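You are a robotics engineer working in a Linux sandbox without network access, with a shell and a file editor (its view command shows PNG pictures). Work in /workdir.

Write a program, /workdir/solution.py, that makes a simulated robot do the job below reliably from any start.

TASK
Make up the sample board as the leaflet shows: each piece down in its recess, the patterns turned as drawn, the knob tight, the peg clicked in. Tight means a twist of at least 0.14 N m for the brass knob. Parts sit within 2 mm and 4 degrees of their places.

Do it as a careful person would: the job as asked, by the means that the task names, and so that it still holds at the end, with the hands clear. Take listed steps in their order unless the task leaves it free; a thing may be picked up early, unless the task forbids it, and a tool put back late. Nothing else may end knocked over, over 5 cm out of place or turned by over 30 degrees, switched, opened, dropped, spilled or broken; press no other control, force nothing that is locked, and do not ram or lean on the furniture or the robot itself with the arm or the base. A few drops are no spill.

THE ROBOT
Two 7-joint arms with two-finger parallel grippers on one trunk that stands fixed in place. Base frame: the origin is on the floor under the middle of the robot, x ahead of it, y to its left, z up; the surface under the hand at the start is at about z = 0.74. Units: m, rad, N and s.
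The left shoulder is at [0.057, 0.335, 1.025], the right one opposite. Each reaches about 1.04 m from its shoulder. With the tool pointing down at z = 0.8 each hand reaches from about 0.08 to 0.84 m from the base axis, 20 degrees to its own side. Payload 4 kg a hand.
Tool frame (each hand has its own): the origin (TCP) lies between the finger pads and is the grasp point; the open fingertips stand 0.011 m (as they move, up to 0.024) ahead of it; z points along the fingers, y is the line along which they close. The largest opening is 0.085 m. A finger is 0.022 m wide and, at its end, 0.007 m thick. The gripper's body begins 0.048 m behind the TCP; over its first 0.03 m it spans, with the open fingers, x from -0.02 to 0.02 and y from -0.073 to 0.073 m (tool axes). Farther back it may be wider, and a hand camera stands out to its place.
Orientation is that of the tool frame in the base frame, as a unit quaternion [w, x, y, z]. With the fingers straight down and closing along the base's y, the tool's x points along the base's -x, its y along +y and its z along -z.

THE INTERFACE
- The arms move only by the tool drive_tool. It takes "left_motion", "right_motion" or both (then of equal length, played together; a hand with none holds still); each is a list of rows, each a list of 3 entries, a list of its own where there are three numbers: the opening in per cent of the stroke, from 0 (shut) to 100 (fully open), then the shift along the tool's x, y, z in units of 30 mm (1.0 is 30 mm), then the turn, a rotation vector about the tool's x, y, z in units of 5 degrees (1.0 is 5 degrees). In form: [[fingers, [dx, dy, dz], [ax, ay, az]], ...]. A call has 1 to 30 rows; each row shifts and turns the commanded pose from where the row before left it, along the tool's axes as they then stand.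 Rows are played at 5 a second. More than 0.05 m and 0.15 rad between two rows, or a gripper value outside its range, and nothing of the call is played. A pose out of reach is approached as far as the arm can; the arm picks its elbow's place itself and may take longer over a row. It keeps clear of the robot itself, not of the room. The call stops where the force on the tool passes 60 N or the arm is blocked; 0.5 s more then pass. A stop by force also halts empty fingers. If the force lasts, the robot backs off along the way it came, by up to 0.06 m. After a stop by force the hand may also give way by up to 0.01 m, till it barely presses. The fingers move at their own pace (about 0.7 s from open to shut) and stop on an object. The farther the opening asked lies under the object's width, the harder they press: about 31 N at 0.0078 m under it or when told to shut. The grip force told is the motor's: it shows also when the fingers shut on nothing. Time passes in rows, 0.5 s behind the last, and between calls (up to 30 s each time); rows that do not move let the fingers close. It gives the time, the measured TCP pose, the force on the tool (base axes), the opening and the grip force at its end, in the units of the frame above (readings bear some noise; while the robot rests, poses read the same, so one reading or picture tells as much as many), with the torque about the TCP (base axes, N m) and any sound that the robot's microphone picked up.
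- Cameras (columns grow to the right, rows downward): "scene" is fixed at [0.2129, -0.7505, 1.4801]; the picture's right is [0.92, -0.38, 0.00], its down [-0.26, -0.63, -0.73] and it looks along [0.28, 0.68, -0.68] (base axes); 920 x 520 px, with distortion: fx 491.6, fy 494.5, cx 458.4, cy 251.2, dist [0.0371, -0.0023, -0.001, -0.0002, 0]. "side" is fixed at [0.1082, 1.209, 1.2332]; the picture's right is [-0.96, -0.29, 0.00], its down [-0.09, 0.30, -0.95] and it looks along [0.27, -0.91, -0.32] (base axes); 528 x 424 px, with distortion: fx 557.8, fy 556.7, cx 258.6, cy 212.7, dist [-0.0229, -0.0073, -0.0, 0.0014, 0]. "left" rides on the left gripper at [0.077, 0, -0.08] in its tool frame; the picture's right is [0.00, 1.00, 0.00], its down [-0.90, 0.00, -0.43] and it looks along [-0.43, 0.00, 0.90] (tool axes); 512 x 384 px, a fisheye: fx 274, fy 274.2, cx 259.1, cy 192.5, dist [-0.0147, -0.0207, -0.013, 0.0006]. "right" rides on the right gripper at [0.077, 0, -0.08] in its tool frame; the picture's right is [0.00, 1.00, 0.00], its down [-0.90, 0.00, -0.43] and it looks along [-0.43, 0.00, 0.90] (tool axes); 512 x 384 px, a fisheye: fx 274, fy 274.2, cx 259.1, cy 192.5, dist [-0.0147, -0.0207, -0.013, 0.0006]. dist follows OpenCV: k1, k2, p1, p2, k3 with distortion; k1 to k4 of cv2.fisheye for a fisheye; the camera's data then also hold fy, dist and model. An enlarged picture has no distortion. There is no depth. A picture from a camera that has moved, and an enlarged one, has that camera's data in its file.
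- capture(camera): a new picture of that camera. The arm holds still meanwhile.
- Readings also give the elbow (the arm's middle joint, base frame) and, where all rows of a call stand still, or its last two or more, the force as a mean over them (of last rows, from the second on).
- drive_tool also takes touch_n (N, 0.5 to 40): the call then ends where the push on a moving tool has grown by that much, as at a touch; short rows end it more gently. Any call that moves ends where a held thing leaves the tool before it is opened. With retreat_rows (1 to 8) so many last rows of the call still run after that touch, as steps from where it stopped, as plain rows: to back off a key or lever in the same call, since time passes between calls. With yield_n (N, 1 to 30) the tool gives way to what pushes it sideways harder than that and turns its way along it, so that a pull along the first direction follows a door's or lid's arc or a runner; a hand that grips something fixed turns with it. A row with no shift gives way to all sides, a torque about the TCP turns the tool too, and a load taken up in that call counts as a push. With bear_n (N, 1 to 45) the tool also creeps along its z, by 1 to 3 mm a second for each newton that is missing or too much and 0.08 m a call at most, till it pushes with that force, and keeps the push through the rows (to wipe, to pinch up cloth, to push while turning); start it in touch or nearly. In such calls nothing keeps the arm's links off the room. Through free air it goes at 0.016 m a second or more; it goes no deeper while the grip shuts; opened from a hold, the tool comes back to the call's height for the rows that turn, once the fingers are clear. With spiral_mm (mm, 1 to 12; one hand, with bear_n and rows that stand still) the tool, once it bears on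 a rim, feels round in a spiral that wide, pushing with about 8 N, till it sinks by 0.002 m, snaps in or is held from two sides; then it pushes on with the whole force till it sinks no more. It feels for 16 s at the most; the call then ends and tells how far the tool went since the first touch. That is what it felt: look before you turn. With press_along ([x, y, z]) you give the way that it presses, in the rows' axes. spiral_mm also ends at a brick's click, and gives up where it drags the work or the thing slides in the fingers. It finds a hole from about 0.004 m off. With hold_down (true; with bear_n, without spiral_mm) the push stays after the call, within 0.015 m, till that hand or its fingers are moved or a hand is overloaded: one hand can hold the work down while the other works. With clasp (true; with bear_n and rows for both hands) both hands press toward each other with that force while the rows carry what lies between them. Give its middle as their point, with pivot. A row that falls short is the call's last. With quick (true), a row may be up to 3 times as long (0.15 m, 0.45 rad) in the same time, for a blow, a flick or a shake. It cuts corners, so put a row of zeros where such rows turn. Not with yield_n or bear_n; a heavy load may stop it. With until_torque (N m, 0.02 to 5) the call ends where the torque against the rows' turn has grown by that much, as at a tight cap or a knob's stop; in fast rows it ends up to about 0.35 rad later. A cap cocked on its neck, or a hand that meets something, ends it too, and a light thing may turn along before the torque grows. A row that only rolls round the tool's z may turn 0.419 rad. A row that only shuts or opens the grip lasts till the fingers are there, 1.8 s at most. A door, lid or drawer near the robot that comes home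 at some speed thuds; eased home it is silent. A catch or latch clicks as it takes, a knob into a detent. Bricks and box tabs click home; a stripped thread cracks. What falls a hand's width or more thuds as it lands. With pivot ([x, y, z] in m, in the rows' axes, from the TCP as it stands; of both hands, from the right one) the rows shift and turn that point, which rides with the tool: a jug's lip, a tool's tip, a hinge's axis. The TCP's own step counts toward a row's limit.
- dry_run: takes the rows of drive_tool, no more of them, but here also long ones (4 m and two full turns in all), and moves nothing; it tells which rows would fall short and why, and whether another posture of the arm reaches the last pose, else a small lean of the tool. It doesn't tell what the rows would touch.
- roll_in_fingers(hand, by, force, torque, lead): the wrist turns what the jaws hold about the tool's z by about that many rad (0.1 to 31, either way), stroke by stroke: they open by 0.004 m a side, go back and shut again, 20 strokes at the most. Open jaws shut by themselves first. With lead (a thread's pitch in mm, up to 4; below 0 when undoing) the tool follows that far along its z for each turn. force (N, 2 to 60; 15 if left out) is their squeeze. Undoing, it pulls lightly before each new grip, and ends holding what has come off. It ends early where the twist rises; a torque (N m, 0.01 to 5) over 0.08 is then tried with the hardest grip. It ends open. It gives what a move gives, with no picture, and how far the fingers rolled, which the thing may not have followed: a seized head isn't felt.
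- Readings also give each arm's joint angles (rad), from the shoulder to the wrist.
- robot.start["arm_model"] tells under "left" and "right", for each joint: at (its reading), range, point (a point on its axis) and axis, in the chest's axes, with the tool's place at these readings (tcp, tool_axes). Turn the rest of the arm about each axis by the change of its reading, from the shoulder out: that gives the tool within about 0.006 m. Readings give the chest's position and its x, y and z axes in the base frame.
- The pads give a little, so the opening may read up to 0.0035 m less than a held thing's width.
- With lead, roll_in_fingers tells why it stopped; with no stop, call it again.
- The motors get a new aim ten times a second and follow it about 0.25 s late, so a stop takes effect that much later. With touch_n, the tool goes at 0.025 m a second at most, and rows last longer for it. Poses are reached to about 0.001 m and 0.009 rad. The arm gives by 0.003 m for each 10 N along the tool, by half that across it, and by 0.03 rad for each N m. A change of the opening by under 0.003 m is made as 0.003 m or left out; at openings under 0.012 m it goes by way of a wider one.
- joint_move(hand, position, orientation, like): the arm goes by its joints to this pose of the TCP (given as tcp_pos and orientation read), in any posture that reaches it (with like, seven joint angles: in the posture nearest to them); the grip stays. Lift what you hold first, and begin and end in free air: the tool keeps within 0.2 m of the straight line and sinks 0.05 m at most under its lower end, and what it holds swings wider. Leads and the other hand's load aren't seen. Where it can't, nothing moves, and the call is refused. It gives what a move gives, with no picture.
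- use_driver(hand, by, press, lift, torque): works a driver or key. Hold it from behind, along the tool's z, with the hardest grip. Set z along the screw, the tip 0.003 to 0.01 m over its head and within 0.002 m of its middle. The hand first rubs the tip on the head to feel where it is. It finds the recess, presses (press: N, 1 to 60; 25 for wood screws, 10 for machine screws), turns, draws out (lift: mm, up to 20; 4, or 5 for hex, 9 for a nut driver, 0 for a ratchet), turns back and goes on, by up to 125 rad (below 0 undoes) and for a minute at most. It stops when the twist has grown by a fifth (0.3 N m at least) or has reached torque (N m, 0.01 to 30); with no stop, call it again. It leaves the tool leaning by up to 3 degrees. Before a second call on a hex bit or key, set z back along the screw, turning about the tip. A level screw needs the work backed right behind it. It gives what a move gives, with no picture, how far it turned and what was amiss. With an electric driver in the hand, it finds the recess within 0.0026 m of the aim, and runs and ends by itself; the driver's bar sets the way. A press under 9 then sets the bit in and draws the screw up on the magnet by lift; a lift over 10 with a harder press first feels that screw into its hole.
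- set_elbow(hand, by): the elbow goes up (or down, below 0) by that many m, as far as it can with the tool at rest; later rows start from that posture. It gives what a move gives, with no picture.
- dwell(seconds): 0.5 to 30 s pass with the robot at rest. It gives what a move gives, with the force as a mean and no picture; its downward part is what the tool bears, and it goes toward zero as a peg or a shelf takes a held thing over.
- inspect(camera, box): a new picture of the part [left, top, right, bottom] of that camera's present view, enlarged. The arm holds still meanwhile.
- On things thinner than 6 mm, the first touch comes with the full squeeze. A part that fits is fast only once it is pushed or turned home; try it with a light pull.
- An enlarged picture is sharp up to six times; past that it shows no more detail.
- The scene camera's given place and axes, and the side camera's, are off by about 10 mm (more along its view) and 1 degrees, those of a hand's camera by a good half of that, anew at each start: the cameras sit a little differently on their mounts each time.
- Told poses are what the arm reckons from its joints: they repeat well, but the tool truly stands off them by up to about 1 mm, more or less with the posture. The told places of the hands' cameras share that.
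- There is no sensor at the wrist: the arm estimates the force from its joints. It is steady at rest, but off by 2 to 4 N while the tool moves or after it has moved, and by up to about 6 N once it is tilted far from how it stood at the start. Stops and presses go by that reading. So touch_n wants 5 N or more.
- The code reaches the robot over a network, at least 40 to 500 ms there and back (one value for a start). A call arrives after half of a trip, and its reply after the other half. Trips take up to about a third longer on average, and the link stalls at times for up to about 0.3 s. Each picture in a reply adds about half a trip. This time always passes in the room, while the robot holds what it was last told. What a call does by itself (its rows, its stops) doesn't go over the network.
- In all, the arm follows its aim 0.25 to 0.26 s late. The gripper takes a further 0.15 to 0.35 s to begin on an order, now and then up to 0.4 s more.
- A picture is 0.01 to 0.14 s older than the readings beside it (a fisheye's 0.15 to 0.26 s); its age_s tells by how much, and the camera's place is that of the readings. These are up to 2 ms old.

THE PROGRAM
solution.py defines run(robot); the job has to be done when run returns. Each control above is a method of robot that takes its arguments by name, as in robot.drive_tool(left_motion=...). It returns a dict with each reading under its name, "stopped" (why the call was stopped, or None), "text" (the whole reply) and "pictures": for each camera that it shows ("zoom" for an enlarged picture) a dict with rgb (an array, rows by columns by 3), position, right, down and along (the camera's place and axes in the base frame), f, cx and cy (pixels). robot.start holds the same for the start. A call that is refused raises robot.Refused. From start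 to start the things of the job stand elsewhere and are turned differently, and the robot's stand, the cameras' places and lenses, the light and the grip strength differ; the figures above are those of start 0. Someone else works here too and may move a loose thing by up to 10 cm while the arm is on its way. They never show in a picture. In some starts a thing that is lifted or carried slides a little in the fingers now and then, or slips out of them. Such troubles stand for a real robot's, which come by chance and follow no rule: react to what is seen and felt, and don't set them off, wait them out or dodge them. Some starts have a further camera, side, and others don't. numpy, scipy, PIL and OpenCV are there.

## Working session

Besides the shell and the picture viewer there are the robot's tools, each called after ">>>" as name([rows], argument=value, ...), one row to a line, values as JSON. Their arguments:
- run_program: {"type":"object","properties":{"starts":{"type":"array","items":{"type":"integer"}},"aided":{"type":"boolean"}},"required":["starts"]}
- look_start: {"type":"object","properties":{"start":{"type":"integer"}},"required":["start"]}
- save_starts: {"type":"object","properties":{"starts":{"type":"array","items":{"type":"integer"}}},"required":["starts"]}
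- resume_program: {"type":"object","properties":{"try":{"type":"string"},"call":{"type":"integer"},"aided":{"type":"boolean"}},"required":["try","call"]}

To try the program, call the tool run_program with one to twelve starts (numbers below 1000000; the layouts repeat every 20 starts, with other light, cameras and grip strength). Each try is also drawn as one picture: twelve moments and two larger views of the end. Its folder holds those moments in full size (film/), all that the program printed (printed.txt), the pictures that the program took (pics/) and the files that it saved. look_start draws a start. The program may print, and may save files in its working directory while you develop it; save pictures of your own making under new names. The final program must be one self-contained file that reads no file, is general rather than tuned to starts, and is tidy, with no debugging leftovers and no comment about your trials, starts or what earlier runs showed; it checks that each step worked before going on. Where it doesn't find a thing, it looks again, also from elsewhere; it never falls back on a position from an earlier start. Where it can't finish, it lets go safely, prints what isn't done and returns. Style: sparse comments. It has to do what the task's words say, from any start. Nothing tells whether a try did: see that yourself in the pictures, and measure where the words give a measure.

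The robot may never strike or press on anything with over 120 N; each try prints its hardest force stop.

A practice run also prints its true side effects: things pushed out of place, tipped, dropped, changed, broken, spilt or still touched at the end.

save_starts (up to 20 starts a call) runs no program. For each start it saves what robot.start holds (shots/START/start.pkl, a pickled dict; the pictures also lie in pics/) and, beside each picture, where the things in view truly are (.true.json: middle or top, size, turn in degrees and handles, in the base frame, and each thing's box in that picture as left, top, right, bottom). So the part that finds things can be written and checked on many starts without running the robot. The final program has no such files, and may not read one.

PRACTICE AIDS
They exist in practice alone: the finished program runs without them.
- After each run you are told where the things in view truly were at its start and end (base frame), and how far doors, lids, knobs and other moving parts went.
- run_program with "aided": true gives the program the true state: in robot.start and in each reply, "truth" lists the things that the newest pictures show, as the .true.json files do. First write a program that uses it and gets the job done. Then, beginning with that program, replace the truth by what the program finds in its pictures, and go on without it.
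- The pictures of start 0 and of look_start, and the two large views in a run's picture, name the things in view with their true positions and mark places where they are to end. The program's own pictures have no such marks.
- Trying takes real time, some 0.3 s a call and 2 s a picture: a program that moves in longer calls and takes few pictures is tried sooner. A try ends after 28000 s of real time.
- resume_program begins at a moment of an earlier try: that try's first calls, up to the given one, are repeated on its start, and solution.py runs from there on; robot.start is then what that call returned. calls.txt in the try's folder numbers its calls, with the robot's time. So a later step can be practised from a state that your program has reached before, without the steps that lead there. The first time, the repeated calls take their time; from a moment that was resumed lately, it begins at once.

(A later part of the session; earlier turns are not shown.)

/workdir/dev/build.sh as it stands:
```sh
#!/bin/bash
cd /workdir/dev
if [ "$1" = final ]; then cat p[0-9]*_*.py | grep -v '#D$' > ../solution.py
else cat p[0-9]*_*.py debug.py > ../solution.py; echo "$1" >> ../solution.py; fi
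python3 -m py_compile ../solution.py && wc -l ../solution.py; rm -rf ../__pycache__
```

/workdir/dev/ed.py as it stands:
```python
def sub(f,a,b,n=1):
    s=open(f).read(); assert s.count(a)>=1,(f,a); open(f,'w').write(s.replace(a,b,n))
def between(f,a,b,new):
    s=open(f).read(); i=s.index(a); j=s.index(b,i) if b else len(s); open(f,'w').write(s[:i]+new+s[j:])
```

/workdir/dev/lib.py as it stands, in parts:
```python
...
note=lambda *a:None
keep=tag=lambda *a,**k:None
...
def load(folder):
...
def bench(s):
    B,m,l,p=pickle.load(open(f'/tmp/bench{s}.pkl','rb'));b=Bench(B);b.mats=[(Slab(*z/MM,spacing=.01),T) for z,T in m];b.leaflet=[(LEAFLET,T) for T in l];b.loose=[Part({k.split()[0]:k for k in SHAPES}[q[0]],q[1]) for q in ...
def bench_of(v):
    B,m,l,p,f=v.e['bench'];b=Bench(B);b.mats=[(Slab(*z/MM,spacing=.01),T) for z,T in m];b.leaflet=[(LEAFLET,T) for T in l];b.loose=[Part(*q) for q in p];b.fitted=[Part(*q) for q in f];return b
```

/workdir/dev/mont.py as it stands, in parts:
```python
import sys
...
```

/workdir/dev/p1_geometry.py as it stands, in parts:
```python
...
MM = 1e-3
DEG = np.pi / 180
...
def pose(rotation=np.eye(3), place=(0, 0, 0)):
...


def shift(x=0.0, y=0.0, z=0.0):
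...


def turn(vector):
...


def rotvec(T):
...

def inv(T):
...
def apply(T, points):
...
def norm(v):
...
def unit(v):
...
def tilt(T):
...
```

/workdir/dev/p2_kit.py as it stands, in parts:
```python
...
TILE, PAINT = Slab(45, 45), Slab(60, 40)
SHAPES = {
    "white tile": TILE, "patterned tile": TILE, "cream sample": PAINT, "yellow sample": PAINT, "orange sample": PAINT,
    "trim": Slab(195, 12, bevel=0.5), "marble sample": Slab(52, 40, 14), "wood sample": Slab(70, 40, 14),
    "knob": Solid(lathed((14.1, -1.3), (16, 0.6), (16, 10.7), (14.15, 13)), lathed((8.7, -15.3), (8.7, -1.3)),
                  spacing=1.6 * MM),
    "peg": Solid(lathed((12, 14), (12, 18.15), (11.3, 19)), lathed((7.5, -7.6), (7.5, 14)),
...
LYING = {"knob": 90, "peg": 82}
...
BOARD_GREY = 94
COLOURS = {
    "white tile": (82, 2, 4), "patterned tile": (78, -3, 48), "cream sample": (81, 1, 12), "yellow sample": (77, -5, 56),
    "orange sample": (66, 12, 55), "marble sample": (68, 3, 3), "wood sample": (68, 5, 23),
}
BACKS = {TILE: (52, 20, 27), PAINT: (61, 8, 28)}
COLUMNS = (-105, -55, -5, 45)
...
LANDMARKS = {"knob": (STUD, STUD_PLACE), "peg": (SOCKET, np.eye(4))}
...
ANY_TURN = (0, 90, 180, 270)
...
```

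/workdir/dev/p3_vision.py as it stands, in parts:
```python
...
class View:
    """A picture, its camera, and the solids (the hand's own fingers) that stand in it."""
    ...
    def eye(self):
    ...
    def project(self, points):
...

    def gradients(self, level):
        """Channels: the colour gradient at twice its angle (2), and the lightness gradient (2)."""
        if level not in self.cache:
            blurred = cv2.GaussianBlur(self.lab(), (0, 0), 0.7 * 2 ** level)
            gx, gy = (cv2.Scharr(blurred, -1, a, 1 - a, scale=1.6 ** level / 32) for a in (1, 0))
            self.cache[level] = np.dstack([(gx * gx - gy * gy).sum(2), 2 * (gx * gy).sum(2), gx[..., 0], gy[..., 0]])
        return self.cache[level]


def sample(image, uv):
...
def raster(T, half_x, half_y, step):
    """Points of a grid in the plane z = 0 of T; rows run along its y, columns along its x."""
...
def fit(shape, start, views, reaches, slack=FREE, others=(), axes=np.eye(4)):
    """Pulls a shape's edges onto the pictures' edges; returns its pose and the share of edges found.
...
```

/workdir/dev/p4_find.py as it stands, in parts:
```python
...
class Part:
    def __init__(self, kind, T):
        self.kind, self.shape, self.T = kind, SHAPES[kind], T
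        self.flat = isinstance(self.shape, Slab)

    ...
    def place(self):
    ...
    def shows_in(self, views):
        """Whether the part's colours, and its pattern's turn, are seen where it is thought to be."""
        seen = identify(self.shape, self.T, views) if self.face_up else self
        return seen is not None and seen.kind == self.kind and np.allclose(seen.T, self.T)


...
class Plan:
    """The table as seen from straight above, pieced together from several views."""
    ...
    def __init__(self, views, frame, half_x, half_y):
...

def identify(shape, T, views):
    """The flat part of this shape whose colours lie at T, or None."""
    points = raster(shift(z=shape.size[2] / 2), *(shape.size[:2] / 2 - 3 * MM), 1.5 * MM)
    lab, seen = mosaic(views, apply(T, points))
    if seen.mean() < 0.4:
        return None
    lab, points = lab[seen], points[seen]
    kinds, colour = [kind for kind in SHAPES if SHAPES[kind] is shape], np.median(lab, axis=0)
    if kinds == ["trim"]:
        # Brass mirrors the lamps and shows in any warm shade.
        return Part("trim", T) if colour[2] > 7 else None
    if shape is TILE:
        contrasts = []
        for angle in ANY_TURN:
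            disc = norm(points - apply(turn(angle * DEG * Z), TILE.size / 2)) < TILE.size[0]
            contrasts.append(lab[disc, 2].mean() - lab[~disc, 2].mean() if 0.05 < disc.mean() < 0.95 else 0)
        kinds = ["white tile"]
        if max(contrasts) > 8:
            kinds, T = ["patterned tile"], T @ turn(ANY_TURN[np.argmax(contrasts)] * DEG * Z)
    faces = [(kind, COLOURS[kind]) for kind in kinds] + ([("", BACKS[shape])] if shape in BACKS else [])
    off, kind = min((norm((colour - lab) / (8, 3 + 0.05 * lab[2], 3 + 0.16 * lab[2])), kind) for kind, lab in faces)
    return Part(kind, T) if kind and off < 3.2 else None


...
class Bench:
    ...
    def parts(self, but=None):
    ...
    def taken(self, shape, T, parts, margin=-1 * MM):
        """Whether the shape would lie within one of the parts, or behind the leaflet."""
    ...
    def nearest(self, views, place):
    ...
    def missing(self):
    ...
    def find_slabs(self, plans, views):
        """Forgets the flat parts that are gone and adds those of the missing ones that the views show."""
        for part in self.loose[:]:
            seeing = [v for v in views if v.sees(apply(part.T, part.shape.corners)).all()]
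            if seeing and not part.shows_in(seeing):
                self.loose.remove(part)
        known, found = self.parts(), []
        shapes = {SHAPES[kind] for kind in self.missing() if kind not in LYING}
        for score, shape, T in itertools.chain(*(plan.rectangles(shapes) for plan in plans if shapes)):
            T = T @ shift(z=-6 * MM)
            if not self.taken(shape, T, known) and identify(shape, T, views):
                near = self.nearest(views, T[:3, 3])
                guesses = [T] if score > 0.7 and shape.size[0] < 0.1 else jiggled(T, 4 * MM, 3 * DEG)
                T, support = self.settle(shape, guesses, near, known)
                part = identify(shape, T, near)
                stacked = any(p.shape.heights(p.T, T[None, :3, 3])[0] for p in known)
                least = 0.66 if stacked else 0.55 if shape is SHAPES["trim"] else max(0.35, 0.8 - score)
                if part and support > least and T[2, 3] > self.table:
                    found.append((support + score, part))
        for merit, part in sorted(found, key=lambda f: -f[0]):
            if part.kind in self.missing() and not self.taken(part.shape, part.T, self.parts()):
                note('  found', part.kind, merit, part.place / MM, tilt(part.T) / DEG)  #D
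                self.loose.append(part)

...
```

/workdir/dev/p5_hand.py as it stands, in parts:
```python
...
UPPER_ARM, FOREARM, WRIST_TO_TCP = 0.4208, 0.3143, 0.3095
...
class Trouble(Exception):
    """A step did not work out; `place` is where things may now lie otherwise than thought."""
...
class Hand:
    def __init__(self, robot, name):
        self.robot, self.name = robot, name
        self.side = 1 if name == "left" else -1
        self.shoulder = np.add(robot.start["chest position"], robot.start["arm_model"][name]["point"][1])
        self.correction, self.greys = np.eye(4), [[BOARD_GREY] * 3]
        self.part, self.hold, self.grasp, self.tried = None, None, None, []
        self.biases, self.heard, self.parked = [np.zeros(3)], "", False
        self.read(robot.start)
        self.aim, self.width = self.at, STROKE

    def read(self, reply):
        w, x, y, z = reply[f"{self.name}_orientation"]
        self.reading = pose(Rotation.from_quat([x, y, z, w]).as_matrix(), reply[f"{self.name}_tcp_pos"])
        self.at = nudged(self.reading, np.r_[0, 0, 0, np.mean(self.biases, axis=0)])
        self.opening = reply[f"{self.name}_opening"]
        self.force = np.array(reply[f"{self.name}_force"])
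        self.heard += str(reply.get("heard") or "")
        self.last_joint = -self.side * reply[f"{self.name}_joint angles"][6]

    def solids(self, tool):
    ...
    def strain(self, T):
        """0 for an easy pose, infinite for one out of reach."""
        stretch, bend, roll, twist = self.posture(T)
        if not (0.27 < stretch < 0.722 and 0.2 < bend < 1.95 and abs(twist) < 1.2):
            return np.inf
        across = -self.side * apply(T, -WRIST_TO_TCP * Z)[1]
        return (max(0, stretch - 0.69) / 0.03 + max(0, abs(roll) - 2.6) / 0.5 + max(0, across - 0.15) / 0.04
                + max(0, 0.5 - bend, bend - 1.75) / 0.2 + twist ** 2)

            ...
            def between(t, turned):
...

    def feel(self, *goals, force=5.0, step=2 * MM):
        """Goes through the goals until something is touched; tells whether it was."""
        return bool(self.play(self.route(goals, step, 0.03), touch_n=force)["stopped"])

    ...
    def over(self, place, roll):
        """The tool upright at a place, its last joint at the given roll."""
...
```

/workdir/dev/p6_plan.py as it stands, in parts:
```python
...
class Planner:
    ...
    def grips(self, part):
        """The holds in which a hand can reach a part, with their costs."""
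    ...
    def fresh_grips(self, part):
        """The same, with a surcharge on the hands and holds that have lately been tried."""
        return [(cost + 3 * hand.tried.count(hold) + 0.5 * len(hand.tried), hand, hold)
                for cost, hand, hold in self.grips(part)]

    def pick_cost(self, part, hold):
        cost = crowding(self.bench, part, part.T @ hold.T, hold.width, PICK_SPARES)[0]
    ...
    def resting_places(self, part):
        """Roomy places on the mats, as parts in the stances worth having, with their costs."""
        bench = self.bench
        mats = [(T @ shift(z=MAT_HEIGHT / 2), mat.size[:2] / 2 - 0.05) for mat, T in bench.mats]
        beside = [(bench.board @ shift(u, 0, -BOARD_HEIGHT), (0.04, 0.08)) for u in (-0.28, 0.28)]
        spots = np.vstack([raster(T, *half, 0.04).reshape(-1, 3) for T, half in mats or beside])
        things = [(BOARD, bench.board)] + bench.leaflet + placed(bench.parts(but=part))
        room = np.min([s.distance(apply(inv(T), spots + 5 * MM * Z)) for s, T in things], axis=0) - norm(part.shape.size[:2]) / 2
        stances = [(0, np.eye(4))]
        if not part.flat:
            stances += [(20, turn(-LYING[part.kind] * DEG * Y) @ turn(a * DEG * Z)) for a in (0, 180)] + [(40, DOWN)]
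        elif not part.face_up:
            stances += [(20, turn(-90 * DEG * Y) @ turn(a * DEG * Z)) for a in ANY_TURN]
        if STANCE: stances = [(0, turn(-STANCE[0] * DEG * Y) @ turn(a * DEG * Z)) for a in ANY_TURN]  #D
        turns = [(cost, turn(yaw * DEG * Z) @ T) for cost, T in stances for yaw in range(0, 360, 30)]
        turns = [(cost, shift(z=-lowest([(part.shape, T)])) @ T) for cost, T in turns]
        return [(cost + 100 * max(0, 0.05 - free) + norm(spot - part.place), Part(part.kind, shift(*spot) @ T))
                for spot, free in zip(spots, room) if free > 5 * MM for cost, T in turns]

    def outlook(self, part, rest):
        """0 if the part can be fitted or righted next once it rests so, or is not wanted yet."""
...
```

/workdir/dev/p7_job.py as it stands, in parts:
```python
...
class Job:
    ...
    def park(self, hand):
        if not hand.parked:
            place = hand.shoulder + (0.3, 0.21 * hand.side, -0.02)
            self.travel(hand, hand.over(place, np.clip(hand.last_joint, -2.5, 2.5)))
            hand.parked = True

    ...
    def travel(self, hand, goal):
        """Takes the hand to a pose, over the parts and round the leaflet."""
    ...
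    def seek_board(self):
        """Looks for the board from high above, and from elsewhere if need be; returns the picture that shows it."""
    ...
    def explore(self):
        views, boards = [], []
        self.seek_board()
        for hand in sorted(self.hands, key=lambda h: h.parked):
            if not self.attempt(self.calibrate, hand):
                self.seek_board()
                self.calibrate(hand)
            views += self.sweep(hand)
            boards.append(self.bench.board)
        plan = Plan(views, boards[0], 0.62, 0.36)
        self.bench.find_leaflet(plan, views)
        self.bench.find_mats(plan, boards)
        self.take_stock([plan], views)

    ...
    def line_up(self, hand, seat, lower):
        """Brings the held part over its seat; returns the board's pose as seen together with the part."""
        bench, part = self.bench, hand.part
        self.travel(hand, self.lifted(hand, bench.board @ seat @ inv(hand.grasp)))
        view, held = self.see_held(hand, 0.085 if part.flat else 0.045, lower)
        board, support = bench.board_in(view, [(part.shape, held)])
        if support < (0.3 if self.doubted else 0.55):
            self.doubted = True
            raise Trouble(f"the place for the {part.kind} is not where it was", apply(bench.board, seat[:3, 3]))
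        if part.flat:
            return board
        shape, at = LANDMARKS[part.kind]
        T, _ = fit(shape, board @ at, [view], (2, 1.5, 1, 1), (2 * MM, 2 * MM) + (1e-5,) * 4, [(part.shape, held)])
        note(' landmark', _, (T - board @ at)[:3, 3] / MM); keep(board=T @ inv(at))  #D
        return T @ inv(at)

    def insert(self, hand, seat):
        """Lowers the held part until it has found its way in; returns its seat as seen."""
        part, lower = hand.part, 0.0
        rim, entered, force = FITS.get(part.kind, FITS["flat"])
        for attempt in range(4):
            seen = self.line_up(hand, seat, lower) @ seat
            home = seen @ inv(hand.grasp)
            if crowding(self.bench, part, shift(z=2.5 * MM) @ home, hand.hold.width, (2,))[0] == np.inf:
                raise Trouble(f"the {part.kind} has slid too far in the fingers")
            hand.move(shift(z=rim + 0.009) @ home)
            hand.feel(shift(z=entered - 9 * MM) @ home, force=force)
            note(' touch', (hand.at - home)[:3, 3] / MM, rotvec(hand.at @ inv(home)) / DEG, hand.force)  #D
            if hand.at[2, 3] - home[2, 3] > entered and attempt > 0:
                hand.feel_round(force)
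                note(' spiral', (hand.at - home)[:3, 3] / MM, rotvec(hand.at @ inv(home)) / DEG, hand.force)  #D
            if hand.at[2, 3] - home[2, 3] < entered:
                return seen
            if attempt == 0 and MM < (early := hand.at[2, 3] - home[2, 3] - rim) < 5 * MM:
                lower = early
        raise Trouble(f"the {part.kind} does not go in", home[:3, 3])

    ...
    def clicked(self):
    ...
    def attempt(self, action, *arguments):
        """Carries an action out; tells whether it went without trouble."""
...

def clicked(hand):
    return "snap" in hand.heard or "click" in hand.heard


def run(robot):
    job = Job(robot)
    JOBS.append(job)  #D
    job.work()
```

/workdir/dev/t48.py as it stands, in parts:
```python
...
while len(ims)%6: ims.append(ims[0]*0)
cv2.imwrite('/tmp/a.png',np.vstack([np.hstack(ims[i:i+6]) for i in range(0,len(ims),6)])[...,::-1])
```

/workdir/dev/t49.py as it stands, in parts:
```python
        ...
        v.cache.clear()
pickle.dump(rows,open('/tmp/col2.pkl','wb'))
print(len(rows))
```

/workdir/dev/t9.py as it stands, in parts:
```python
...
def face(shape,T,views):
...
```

```bash
cd /workdir/dev && export OMP_NUM_THREADS=1 OPENBLAS_NUM_THREADS=1 && cat > t50.py <<'E'
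exec(open('lib.py').read())
rows=[r for r in pickle.load(open('/tmp/col2.pkl','rb')) if r['s']>.6 and r['seen']>.4]
im=np.full((700,1400,3),255,'u1')
cols={'white tile':(120,120,120),'patterned tile':(0,160,0),'cream sample':(200,0,200),'yellow sample':(200,200,0),'orange sample':(255,100,0),'marble sample':(0,0,255),'wood sample':(120,60,0),'trim':(0,200,200)}
for r in rows:
    c=np.median(r['lab'],0);clip=(r['rgb'].max(1)>=250).mean()
    cv2.circle(im,(int(250+c[1]*12),int(650-c[2]*7.5)),3,cols[r['kind']],-1 if clip<.5 else 1)
    cv2.circle(im,(int(750+(c[0]-30)*9),int(650-c[2]*7.5)),3,cols[r['kind']],-1 if clip<.5 else 1)
for k,c in list(COLOURS.items())+[('b',b) for b in BACKS.values()]:
    cv2.drawMarker(im,(int(250+c[1]*12),int(650-c[2]*7.5)),(0,0,0));cv2.drawMarker(im,(int(750+(c[0]-30)*9),int(650-c[2]*7.5)),(0,0,0))
for b in range(0,80,10): cv2.putText(im,str(b),(5,int(650-b*7.5)),0,.4,(0,0,0))
for a in range(-10,35,5): cv2.putText(im,str(a),(int(250+a*12),690),0,.4,(0,0,0))
for a in range(30,101,10): cv2.putText(im,str(a),(int(750+(a-30)*9),690),0,.4,(0,0,0))
cv2.imwrite('/tmp/a.png',im[...,::-1])
for kind in ('white tile','patterned tile'):
    out=[]
    for r in rows:
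        if r['kind']!=kind: continue
        cs=[]
        for angle in ANY_TURN:
            disc = norm(r['P'] - apply(turn(angle * DEG * Z), TILE.size / 2)) < TILE.size[0]
            cs.append(r['lab'][disc, 2].mean() - r['lab'][~disc, 2].mean() if 0.05 < disc.mean() < 0.95 else 0)
        out.append((max(cs),int(np.argmax(cs))))
    out.sort();print(kind,len(out),[(round(float(a),1),b) for a,b in (out[-10:] if kind[0]=='w' else out[:10])])
E
python3 t50.py
```

```text
white tile 438 [(2.1, 1), (2.2, 2), (2.3, 2), (2.4, 0), (2.4, 1), (2.4, 3), (2.7, 2), (2.7, 3), (2.9, 1), (3.6, 1)]
patterned tile 222 [(8.1, 0), (9.1, 0), (9.2, 0), (12.2, 0), (12.4, 0), (13.2, 0), (13.2, 0), (14.3, 0), (14.4, 0), (14.4, 0)]
```

View /tmp/a.png

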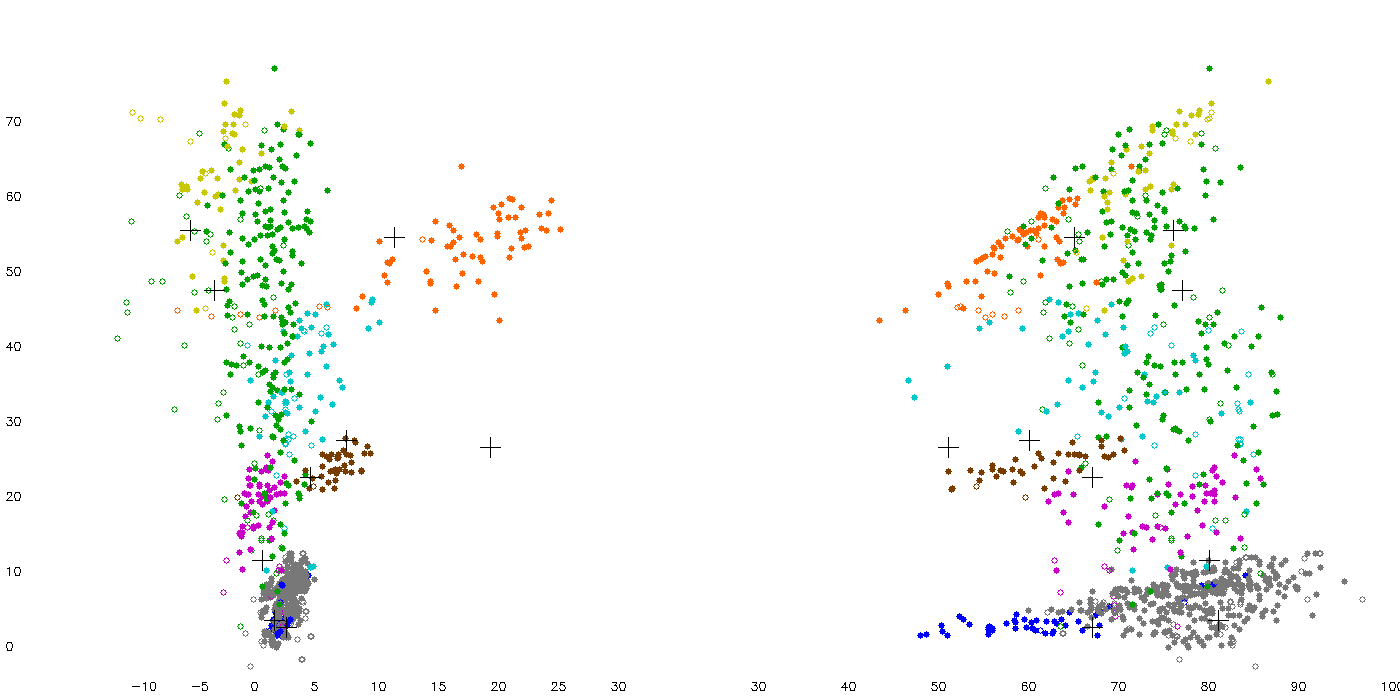

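```bash
cd /workdir/dev && export OMP_NUM_THREADS=1 OPENBLAS_NUM_THREADS=1 && python3 - <<'E'
from ed import *
# colours
between('p2_kit.py','COLOURS = {','BACKS =','''COLOURS = {
    "white tile": (81, 2, 6), "patterned tile": (76, 0, 44), "marble sample": (68, 2, 3), "wood sample": (66, 6, 23),
    "cream sample": (78, 1, 16), "yellow sample": (75, -3, 59), "orange sample": (62, 16, 54),
}
''')
sub('p3_vision.py','''    def gradients(self, level):''','''    def renders(self, lab):
        """How a colour comes out in this picture, which may be overexposed."""
        rgb = cv2.cvtColor(np.float32([[lab]]), cv2.COLOR_Lab2RGB)
        return cv2.cvtColor(np.float32(np.minimum(rgb, self.gain)), cv2.COLOR_RGB2Lab)[0, 0]

    def gradients(self, level):''')
sub('p4_find.py','identify(self.shape, self.T, views) if','identify(self.shape, self.T, views, self.kind) if')
sub('p4_find.py','''def identify(shape, T, views):
    """The flat part of this shape whose colours lie at T, or None."""
''','''def identify(shape, T, views, expected=None):
    """The flat part of this shape whose colours lie at T, or None. The expected kind is judged more leniently."""
    def mismatch(kind, lab):
        leeway = 1.5 if kind == expected else 1
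        lab = np.median([view.renders(lab) for view in views if view.sees(T[None, :3, 3])[0]] or [lab], axis=0)
        return norm((colour - lab) / (8, leeway * (3 + 0.05 * lab[2]), leeway * (3 + 0.16 * lab[2])))

''')
sub('p4_find.py','if max(contrasts) > 8:','if max(contrasts) > (5 if expected == "patterned tile" else 8):')
sub('p4_find.py','''    off, kind = min((norm((colour - lab) / (8, 3 + 0.05 * lab[2], 3 + 0.16 * lab[2])), kind) for kind, lab in faces)
''','''    off, kind = min((mismatch(kind, lab), kind) for kind, lab in faces)
''')
# posture
sub('p5_hand.py','''        self.last_joint = -self.side * reply[f"{self.name}_joint angles"][6]
''','''        self.joints = np.array(reply[f"{self.name}_joint angles"])
        self.last_joint = -self.side * self.joints[6]
''')
sub('p5_hand.py','''        self.correction, self.greys''','''        self.rest = np.array([0.3, 0.21 * self.side, -0.02])
        self.correction, self.greys''')
sub('p5_hand.py','''        if not (0.27 < stretch < 0.722 and 0.2 < bend < 1.95 and abs(twist) < 1.2):
            return np.inf
        across = -self.side * apply(T, -WRIST_TO_TCP * Z)[1]
''','''        mirrored = apply(T, [-WRIST_TO_TCP * Z, 0 * Z]) * (1, -1, 1)
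        from_other_arm = min((mirrored - self.shoulder) @ unit(self.side * np.cross(self.rest, Z)))
        if not (0.27 < stretch < 0.722 and 0.2 < bend < 1.95 and abs(twist) < 1.2 and from_other_arm > 0.26):
            return np.inf
        across = self.side * mirrored[0, 1]
''')
sub('p5_hand.py','''    def feel(self, *goals''','''    def unwind(self):
        """Brings an arm that stands wound up near its joints' ends into the plain posture for the same pose."""
        if np.abs(self.joints[[0, 2, 4]]).max() > 1.9 or self.joints[5] < 0:
            x, y, z, w = Rotation.from_matrix(self.aim[:3, :3]).as_quat().tolist()
            self.read(self.robot.joint_move(hand=self.name, position=self.aim[:3, 3].tolist(), orientation=[w, x, y, z],
                                            like=[-0.5 * self.side, 0.4, 0, 1.5, 0, 1.3, float(self.joints[6])]))
            self.aim = self.at

    def feel(self, *goals''')
sub('p7_job.py','''            place = hand.shoulder + (0.3, 0.21 * hand.side, -0.02)
            self.travel(hand, hand.over(place, np.clip''','''            self.travel(hand, hand.over(hand.shoulder + hand.rest, np.clip''')
sub('p7_job.py','''        views, boards = [], []
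        self.seek_board()
''','''        views, boards = [], []
        for hand in self.hands:
            self.attempt(hand.unwind)
        self.seek_board()
''')
sub('p6_plan.py','''                for cost, hand, hold in self.grips(part)]

    def pick_cost''','''                for cost, hand, hold in self.grips(part) if len(hand.tried) < 5 or self.daring]

    def pick_cost''')
# landmarks
between('p7_job.py','''        if support < (0.3 if self.doubted else 0.55):''','    def insert(','''        if not part.flat:
            shape, at = LANDMARKS[part.kind]
            T, found = fit(shape, board @ at, [view], (3, 2, 1.5, 1, 1), (2 * MM, 2 * MM) + (1e-5,) * 4, [(part.shape, held)])
            note(' landmark', found, (T - board @ at)[:3, 3] / MM); keep(board=T @ inv(at))  #D
            board, support = T @ inv(at), max(support, found)
        if support < (0.3 if self.doubted else 0.55):
            self.doubted = True
            raise Trouble(f"the place for the {part.kind} is not where it was", apply(bench.board, seat[:3, 3]))
        return board

''')
between('p7_job.py','def clicked(hand):','def run(robot)','')
E
grep -n "last_joint = " -B3 -A1 p5_hand.py; grep -h landmark ../runs/01[2-6]*/notes.txt | awk '{print $3}' | sort -n | tr '\n' ' '
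cat > t51.py <<'E'
exec(open('lib.py').read())
rows=pickle.load(open('/tmp/col2.pkl','rb'))
class FV:
    renders=View.renders
    def sees(s,p): return np.ones(len(p),bool)
n=0
for r in rows:
    if r['s']<.6 or r['seen']<.4: continue
    v=FV();v.gain=r['gain']
    mosaic=lambda views,p:(r['lab'],np.ones(len(r['lab']),bool)); raster=lambda *a:r['P']
    q=identify(SHAPES[r['kind']],np.eye(4),[v]); ok=Part(r['kind'],np.eye(4)).shows_in([v]);n+=1
    if not ok or not q or q.kind!=r['kind']: print(r['run'],round(r['t']),r['tag'],r['kind'],np.median(r['lab'],0).round(),'strict',q and q.kind,'lenient',ok,r['gain'].round(2))
print(n)
E
python3 t51.py
```

```text
42-        self.force = np.array(reply[f"{self.name}_force"])
43-        self.heard += str(reply.get("heard") or "")
44-        self.joints = np.array(reply[f"{self.name}_joint angles"])
45:        self.last_joint = -self.side * self.joints[6]
46-
0.70 0.70 0.72 0.74 0.76 0.76 0.77 0.78 0.79 0.79 0.80 0.80 0.80 0.81 0.81 0.82 0.97 0.97 0.98 0.98 0.98 0.98 0.98 0.98 0.98 0.99 /010_start7 766 check patterned tile [85.  3. 14.] strict None lenient True [0.9  0.82 0.75]
012_start23 668 pick patterned tile [81.  2. 78.] strict None lenient True [1.06 1.03 1.02]
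013_start39 352 pick cream sample [65.  2. 17.] strict None lenient False [0.71 0.67 0.64]
013_start39 542 check patterned tile [63.  1. 61.] strict None lenient True [0.71 0.67 0.64]
/015_start7 244 pick patterned tile [70.  5. 57.] strict patterned tile lenient False [1.09 1.02 0.94]
/015_start7 347 check cream sample [65.  1. 24.] strict None lenient False [1.09 1.02 0.94]
016_start41 480 pick patterned tile [87.  2. 10.] strict None lenient True [0.9  0.85 0.84]
016_start45 475 check cream sample [64. -2. 12.] strict None lenient True [0.62 0.62 0.6 ]
016_start45 742 check patterned tile [65. -1.  3.] strict None lenient True [0.62 0.62 0.6 ]
016_start45 748 check patterned tile [ 61. -10.  57.] strict None lenient True [0.62 0.62 0.6 ]
016_start45 764 check patterned tile [59. -5. 56.] strict None lenient True [0.62 0.62 0.6 ]
016_start49 469 check patterned tile [84.  3. 13.] strict None lenient True [0.93 0.9  0.91]
016_start54 560 check patterned tile [73.  2.  6.] strict None lenient True [0.85 0.82 0.82]
016_start54 606 check patterned tile [75.  2.  8.] strict None lenient True [0.78 0.75 0.76]
016_start57 427 check patterned tile [81.  1.  8.] strict None lenient True [0.86 0.84 0.85]
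988
```

```bash
cd /workdir/dev && export OMP_NUM_THREADS=1 OPENBLAS_NUM_THREADS=1 && python3 - <<'E'
from ed import *
sub('p4_find.py','''    off, kind = min((mismatch(kind, lab), kind) for kind, lab in faces)
    return Part(kind, T) if kind and off < 3.2 else None
''','''    kind, lab = min(faces, key=lambda face: mismatch(*face) - (face[0] == expected))
    return Part(kind, T) if kind and mismatch(kind, lab) < 3.2 else None
''')
E
python3 t51.py | grep -v "lenient True"
cat > t52.py <<'E'
exec(open('lib.py').read())
for d in sorted(glob.glob('../runs/01[0-9]_*'))[int(sys.argv[1])::2]:
    V,_=load(d)
    first=next((i for i,v in enumerate(V) if v.e.get('tag')=='locate'),None)
    if first is None: continue
    S=[v for v in V[:first] if v.e['tag']=='cal' and v.tool[2,3]>.97][-12:]
    ref=bench_of(V[first]);b=bench_of(V[first]);b.loose=[]
    b.find_slabs([Plan(S,S[0].e['bench'][0],.62,.36)],S)
    diff=[(p.kind,p.place.round(3)) for p in b.loose if not any(q.kind==p.kind and norm(q.place-p.place)<.004 and (p.kind[0]!='p' or norm(rotvec(inv(p.T)@q.T))<.2) for q in ref.loose)]
    col=[]
    for p in b.loose:
        if p.shape is PAINT:
            near=b.nearest(S,p.place)
            P=raster(shift(z=p.shape.size[2]/2),*(p.shape.size[:2]/2-3*MM),1.5*MM);lab,seen=mosaic(near,apply(p.T,P));c=np.median(lab[seen],0)
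            ms=[]
            for l in [COLOURS[k] for k in ('cream sample','yellow sample','orange sample')]+[BACKS[PAINT]]:
                l=np.median([v.renders(l) for v in near],0);ms.append(norm((c-l)/(8,3+.05*l[2],3+.16*l[2])))
            col.append('%s %.1f/%.1f'%(p.kind[:2],*sorted(ms)[:2]))
    print(d[-11:],[k for k in b.missing() if k not in LYING],[k for k in ref.missing() if k not in LYING],diff,*sorted(col),flush=True)
E
(python3 t52.py 0 > /tmp/o0 & python3 t52.py 1 > /tmp/o1; wait; sort /tmp/o0 /tmp/o1)
```

```text
/015_start7 244 pick patterned tile [70.  5. 57.] strict patterned tile lenient False [1.09 1.02 0.94]
988Traceback (most recent call last):
  File "/workdir/dev/t52.py", line 8, in <module>
    b.find_slabs([Plan(S,S[0].e['bench'][0],.62,.36)],S)
                         ~^^^
IndexError: list index out of range
Traceback (most recent call last):
  File "/workdir/dev/t52.py", line 8, in <module>
    b.find_slabs([Plan(S,S[0].e['bench'][0],.62,.36)],S)
                         ~^^^
IndexError: list index out of range
```

```bash
cd /workdir/dev && export OMP_NUM_THREADS=1 OPENBLAS_NUM_THREADS=1 && python3 - <<'E'
import pickle,glob
for d in sorted(glob.glob('../runs/01[06]_*'))[:6]:
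    L,_=pickle.load(open(d+'/log.pkl','rb'))
    print(d,[(e.get('tag'),round(e['tool'][2,3],2)) for e in L[:24]])
E
```

```text
../runs/010_start0 [('cal', np.float64(0.89)), ('cal', np.float64(0.89)), ('cal', np.float64(0.89)), ('cal', np.float64(0.89)), ('survey', np.float64(1.02)), ('survey', np.float64(1.02)), ('survey', np.float64(1.02)), ('survey', np.float64(1.02)), ('survey', np.float64(1.02)), ('survey', np.float64(1.02)), ('cal', np.float64(0.89)), ('cal', np.float64(0.89)), ('cal', np.float64(0.89)), ('cal', np.float64(0.89)), ('survey', np.float64(1.02)), ('survey', np.float64(1.02)), ('survey', np.float64(1.02)), ('survey', np.float64(1.02)), ('survey', np.float64(1.02)), ('survey', np.float64(1.02)), ('locate', np.float64(0.84)), ('locate', np.float64(0.84)), ('locate', np.float64(0.86)), ('locate', np.float64(0.86))]
../runs/010_start13 [('cal', np.float64(0.89)), ('cal', np.float64(0.89)), ('cal', np.float64(0.89)), ('cal', np.float64(0.89)), ('survey', np.float64(1.02)), ('survey', np.float64(1.02)), ('survey', np.float64(1.02)), ('survey', np.float64(1.02)), ('survey', np.float64(1.02)), ('survey', np.float64(1.02)), ('cal', np.float64(0.89)), ('cal', np.float64(0.89)), ('cal', np.float64(0.89)), ('cal', np.float64(0.89)), ('cal', np.float64(0.89)), ('cal', np.float64(0.89)), ('cal', np.float64(0.89))]
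../runs/010_start4 [('cal', np.float64(0.89)), ('cal', np.float64(0.89)), ('cal', np.float64(0.89)), ('cal', np.float64(0.89)), ('survey', np.float64(1.02)), ('survey', np.float64(1.02)), ('survey', np.float64(1.02)), ('survey', np.float64(1.02)), ('survey', np.float64(1.02)), ('survey', np.float64(1.02)), ('cal', np.float64(0.89)), ('cal', np.float64(0.89)), ('cal', np.float64(0.89)), ('cal', np.float64(0.89)), ('survey', np.float64(1.02)), ('survey', np.float64(1.02)), ('survey', np.float64(1.02)), ('survey', np.float64(1.02)), ('survey', np.float64(1.02)), ('survey', np.float64(1.02)), ('locate', np.float64(0.85)), ('locate', np.float64(0.85)), ('locate', np.float64(0.85)), ('locate', np.float64(0.85))]
../runs/010_start7 [('cal', np.float64(0.89)), ('cal', np.float64(0.89)), ('cal', np.float64(0.89)), ('cal', np.float64(0.89)), ('survey', np.float64(1.02)), ('survey', np.float64(1.02)), ('survey', np.float64(1.02)), ('survey', np.float64(1.02)), ('survey', np.float64(1.02)), ('survey', np.float64(1.02)), ('cal', np.float64(0.89)), ('cal', np.float64(0.89)), ('cal', np.float64(0.89)), ('cal', np.float64(0.89)), ('survey', np.float64(1.02)), ('survey', np.float64(1.02)), ('survey', np.float64(1.02)), ('survey', np.float64(1.02)), ('survey', np.float64(1.02)), ('survey', np.float64(1.02)), ('locate', np.float64(0.84)), ('locate', np.float64(0.84)), ('locate', np.float64(0.85)), ('locate', np.float64(0.85))]
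../runs/016_start33 [('seek', np.float64(1.05)), ('cal', np.float64(0.89)), ('cal', np.float64(0.89)), ('cal', np.float64(0.89)), ('cal', np.float64(0.89)), ('cal', np.float64(1.02)), ('cal', np.float64(1.02)), ('cal', np.float64(1.02)), ('cal', np.float64(1.02)), ('cal', np.float64(1.02)), ('cal', np.float64(1.02)), ('cal', np.float64(0.89)), ('cal', np.float64(0.89)), ('cal', np.float64(0.89)), ('cal', np.float64(0.89)), ('cal', np.float64(1.02)), ('cal', np.float64(1.02)), ('cal', np.float64(1.02)), ('cal', np.float64(1.02)), ('cal', np.float64(1.02)), ('cal', np.float64(1.02)), ('locate', np.float64(0.84)), ('locate', np.float64(0.84)), ('locate', np.float64(0.85))]
../runs/016_start41 [('seek', np.float64(1.05)), ('cal', np.float64(0.89)), ('cal', np.float64(0.89)), ('cal', np.float64(0.89)), ('cal', np.float64(0.89)), ('cal', np.float64(1.02)), ('cal', np.float64(1.02)), ('cal', np.float64(1.02)), ('cal', np.float64(1.02)), ('cal', np.float64(1.02)), ('cal', np.float64(1.02)), ('cal', np.float64(0.89)), ('cal', np.float64(0.89)), ('cal', np.float64(0.89)), ('cal', np.float64(0.89)), ('cal', np.float64(1.02)), ('cal', np.float64(1.02)), ('cal', np.float64(1.02)), ('cal', np.float64(1.02)), ('cal', np.float64(1.02)), ('cal', np.float64(1.02)), ('locate', np.float64(0.86)), ('locate', np.float64(0.86)), ('locate', np.float64(0.85))]
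```

```bash
cd /workdir/dev && export OMP_NUM_THREADS=1 OPENBLAS_NUM_THREADS=1 && sed -i "s/v.e\['tag'\]=='cal'/v.e['tag'] in('cal','survey')/" t52.py && (python3 t52.py 0 > /tmp/o0 & python3 t52.py 1 > /tmp/o1; wait; sort /tmp/o0 /tmp/o1)
```

```text
/010_start0 [] [] [] cr 1.2/3.9 or 0.6/3.4 ye 0.4/4.0
/010_start4 [] [] [] cr 0.5/3.6 or 0.8/2.9 ye 0.5/3.5
/010_start7 [] [] [] cr 1.3/2.9 or 1.1/3.6 ye 1.2/4.8
/011_start7 [] [] [] cr 1.9/3.3 or 0.7/3.8 ye 0.8/3.9
/014_start0 [] [] [] cr 1.1/3.9 or 0.7/3.1 ye 0.7/4.3
/014_start4 [] [] [] cr 0.7/3.6 or 0.6/3.2 ye 0.8/3.3
/014_start7 [] [] [] cr 1.9/3.3 or 0.7/3.8 ye 0.8/3.9
/015_start2 [] [] [] cr 1.3/3.3 or 1.0/4.2 ye 0.9/3.9
/015_start7 [] [] [] cr 1.9/3.3 or 0.7/3.8 ye 0.8/3.9
011_start13 [] [] [] cr 1.4/3.7 or 1.5/3.6 ye 1.2/4.1
012_start23 [] [] [] cr 1.3/3.5 or 1.2/2.9 ye 1.3/5.0
012_start28 [] [] [] cr 0.5/3.5 or 0.8/2.8 ye 0.5/4.2
012_start31 [] [] [] cr 1.4/3.5 or 0.9/4.1 ye 0.9/4.1
012_start33 [] [] [] cr 1.2/3.7 or 1.2/4.1 ye 1.3/3.5
012_start36 [] [] [] cr 0.3/3.3 or 0.9/2.9 ye 0.7/4.0
012_start39 [] [] [] cr 1.9/2.8 or 1.3/2.4 ye 1.1/3.5
013_start23 [] [] [] cr 1.1/3.4 or 1.3/2.9 ye 1.1/4.7
013_start28 [] [] [] cr 0.5/3.5 or 0.9/3.0 ye 0.7/4.3
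013_start31 [] [] [] cr 1.2/3.5 or 0.9/4.3 ye 0.5/3.7
013_start33 [] [] [] cr 1.2/3.6 or 1.0/4.0 ye 1.2/3.6
013_start36 [] [] [] cr 0.3/3.3 or 1.0/2.8 ye 0.7/4.2
013_start39 [] [] [] cr 2.1/2.8 or 1.3/2.4 ye 1.1/3.5
016_start33 [] [] [] cr 1.2/3.6 or 1.3/4.2 ye 1.3/3.5
016_start41 [] [] [] cr 0.6/3.3 or 1.2/2.5 ye 0.9/4.4
016_start45 [] [] [] cr 0.0/3.4 or 2.0/2.3 ye 1.4/3.7
016_start49 [] [] [] cr 1.0/3.9 or 1.3/4.3 ye 0.7/3.6
016_start50 [] [] [] cr 0.8/3.0 or 0.9/2.9 ye 1.1/2.5
016_start52 [] [] [] cr 1.3/3.9 or 1.4/2.3 ye 0.9/4.5
016_start54 [] [] [] cr 1.0/3.4 or 1.7/2.8 ye 0.6/4.0
016_start55 [] [] [] cr 1.0/3.5 or 1.1/3.1 ye 1.2/3.5
016_start57 [] [] [] cr 1.5/3.9 or 1.1/2.6 ye 1.1/4.6
```

```bash
cd /workdir/dev && export OMP_NUM_THREADS=1 OPENBLAS_NUM_THREADS=1 && cat > t53.py <<'E'
exec(open('lib.py').read())
seen_runs=set();rows=[]
for d in sorted(glob.glob('../runs/01[0-9]_*'))[::-1]:
    if d.split('start')[1] in seen_runs: continue
    V,_=load(d)
    first=next((i for i,v in enumerate(V) if v.e.get('tag')=='locate'),None)
    if first is None: continue
    seen_runs.add(d.split('start')[1])
    S=[v for v in V[:first] if v.e['tag'] in('cal','survey') and v.tool[2,3]>.97][-12:]
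    b=bench_of(V[first]);out=[]
    for p in sorted(b.loose,key=lambda p:p.kind):
        if p.kind[:2] in('or','ye'):
            near=b.nearest(S,p.place)
            P=raster(shift(z=p.shape.size[2]/2),*(p.shape.size[:2]/2-3*MM),1.5*MM);lab,seen=mosaic(near,apply(p.T,P));c=np.median(lab[seen],0)
            rgb=np.median([np.median(sample(v.rgb,v.project(apply(p.T,P))),(0,1))*v.gain for v in near],0)
            out.append('%s lab%s rgb%s clip%s'%(p.kind[:2],c.round().astype(int),rgb.round().astype(int),(255*near[0].gain).round().astype(int)))
    print(d[-11:],*out)
E
python3 t53.py
```

```text
016_start57 or lab[65 10 54] rgb[199 150  53] clip[214 216 220] ye lab[77 -8 51] rgb[206 191  92] clip[214 216 220]
016_start55 or lab[59 11 51] rgb[186 135  52] clip[207 189 183] ye lab[69 -3 48] rgb[189 168  81] clip[207 189 183]
016_start54 or lab[64  7 48] rgb[195 148  68] clip[200 190 195] ye lab[71 -6 54] rgb[196 176  77] clip[200 190 195]
016_start52 or lab[66  9 56] rgb[201 153  59] clip[235 250 272] ye lab[78 -7 53] rgb[213 194  88] clip[235 250 272]
016_start50 or lab[54 12 48] rgb[168 120  42] clip[186 170 164] ye lab[65 -3 44] rgb[176 156  78] clip[186 170 164]
016_start49 or lab[54 20 51] rgb[174 108  32] clip[230 210 208] ye lab[70 -3 63] rgb[194 169  54] clip[230 210 208]
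016_start45 or lab[64  6 45] rgb[189 149  72] clip[218 212 208] ye lab[74 -4 42] rgb[201 183 107] clip[218 212 208]
016_start41 or lab[67 10 54] rgb[204 153  60] clip[230 216 214] ye lab[78 -6 52] rgb[211 194  97] clip[230 216 214]
016_start33 or lab[67 21 60] rgb[221 149  49] clip[276 245 226] ye lab[77  2 71] rgb[230 189  43] clip[276 245 226]
/015_start7 or lab[65 18 59] rgb[217 143  47] clip[228 210 192] ye lab[78 -2 67] rgb[224 191  64] clip[228 210 192]
/015_start2 or lab[65 21 60] rgb[218 142  45] clip[269 247 240] ye lab[80 -1 66] rgb[229 194  70] clip[269 247 240]
/014_start4 or lab[61 13 53] rgb[191 139  51] clip[216 203 192] ye lab[69 -2 61] rgb[193 166  50] clip[216 203 192]
/014_start0 or lab[66 14 58] rgb[207 147  47] clip[252 245 247] ye lab[78 -5 65] rgb[218 194  70] clip[252 245 247]
013_start39 or lab[67 10 52] rgb[208 155  65] clip[226 210 203] ye lab[75 -1 46] rgb[208 182 101] clip[226 210 203]
013_start36 or lab[67 13 59] rgb[213 154  52] clip[261 240 222] ye lab[80 -4 56] rgb[224 200  86] clip[261 240 222]
013_start31 or lab[62 21 57] rgb[206 134  42] clip[237 220 205] ye lab[77 -1 63] rgb[221 189  65] clip[237 220 205]
013_start28 or lab[68 14 58] rgb[213 154  52] clip[245 230 220] ye lab[79 -5 64] rgb[222 197  70] clip[245 230 220]
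013_start23 or lab[71 14 61] rgb[224 160  56] clip[224 208 200] ye lab[81 -6 66] rgb[224 202  68] clip[224 208 200]
011_start13 or lab[71 18 63] rgb[233 159  51] clip[245 224 210] ye lab[79 -2 72] rgb[227 191  45] clip[245 224 210]
```

```bash
cd /workdir/dev && export OMP_NUM_THREADS=1 OPENBLAS_NUM_THREADS=1 && python3 - <<'E'
from ed import *
sub('p4_find.py','''    def __init__(self, kind, T):
        self.kind, self.shape, self.T = kind, SHAPES[kind], T
''','''    def __init__(self, kind, T, colour=None):
        self.kind, self.shape, self.T, self.colour = kind, SHAPES[kind], T, colour
''')
sub('p4_find.py','return Part(kind, T) if kind and mismatch','return Part(kind, T, colour) if kind and mismatch')
sub('p4_find.py','''        for merit, part in sorted(found, key=lambda f: -f[0]):
            if part.kind in self.missing() and not self.taken(part.shape, part.T, self.parts()):
                note('  found', part.kind, merit, part.place / MM, tilt(part.T) / DEG)  #D
''','''        found = [part for _, part in sorted(found, key=lambda f: -f[0])]
        warm = [p for i, p in enumerate(found) if p.kind in WARM and not self.taken(p.shape, p.T, found[:i])]
        # Overexposed, orange can pass for yellow, but it stays the darker and redder of the two.
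        for part, kind in zip(sorted(warm, key=lambda p: p.colour[1] - p.colour[0]), WARM) if len(warm) == 2 else ():
            part.kind = kind
        for part in found:
            if part.kind in self.missing() and not self.taken(part.shape, part.T, self.parts()):
                note('  found', part.kind, part.place / MM, tilt(part.T) / DEG)  #D
''')
sub('p2_kit.py','BACKS =','WARM = ("yellow sample", "orange sample")\nBACKS =')
E
(python3 t52.py 0 > /tmp/o0 & python3 t52.py 1 > /tmp/o1; wait; sort /tmp/o0 /tmp/o1 | grep -vc "\[\] \[\] \[\]"); ./build.sh ""
```

```text
0
1784 ../solution.py
```

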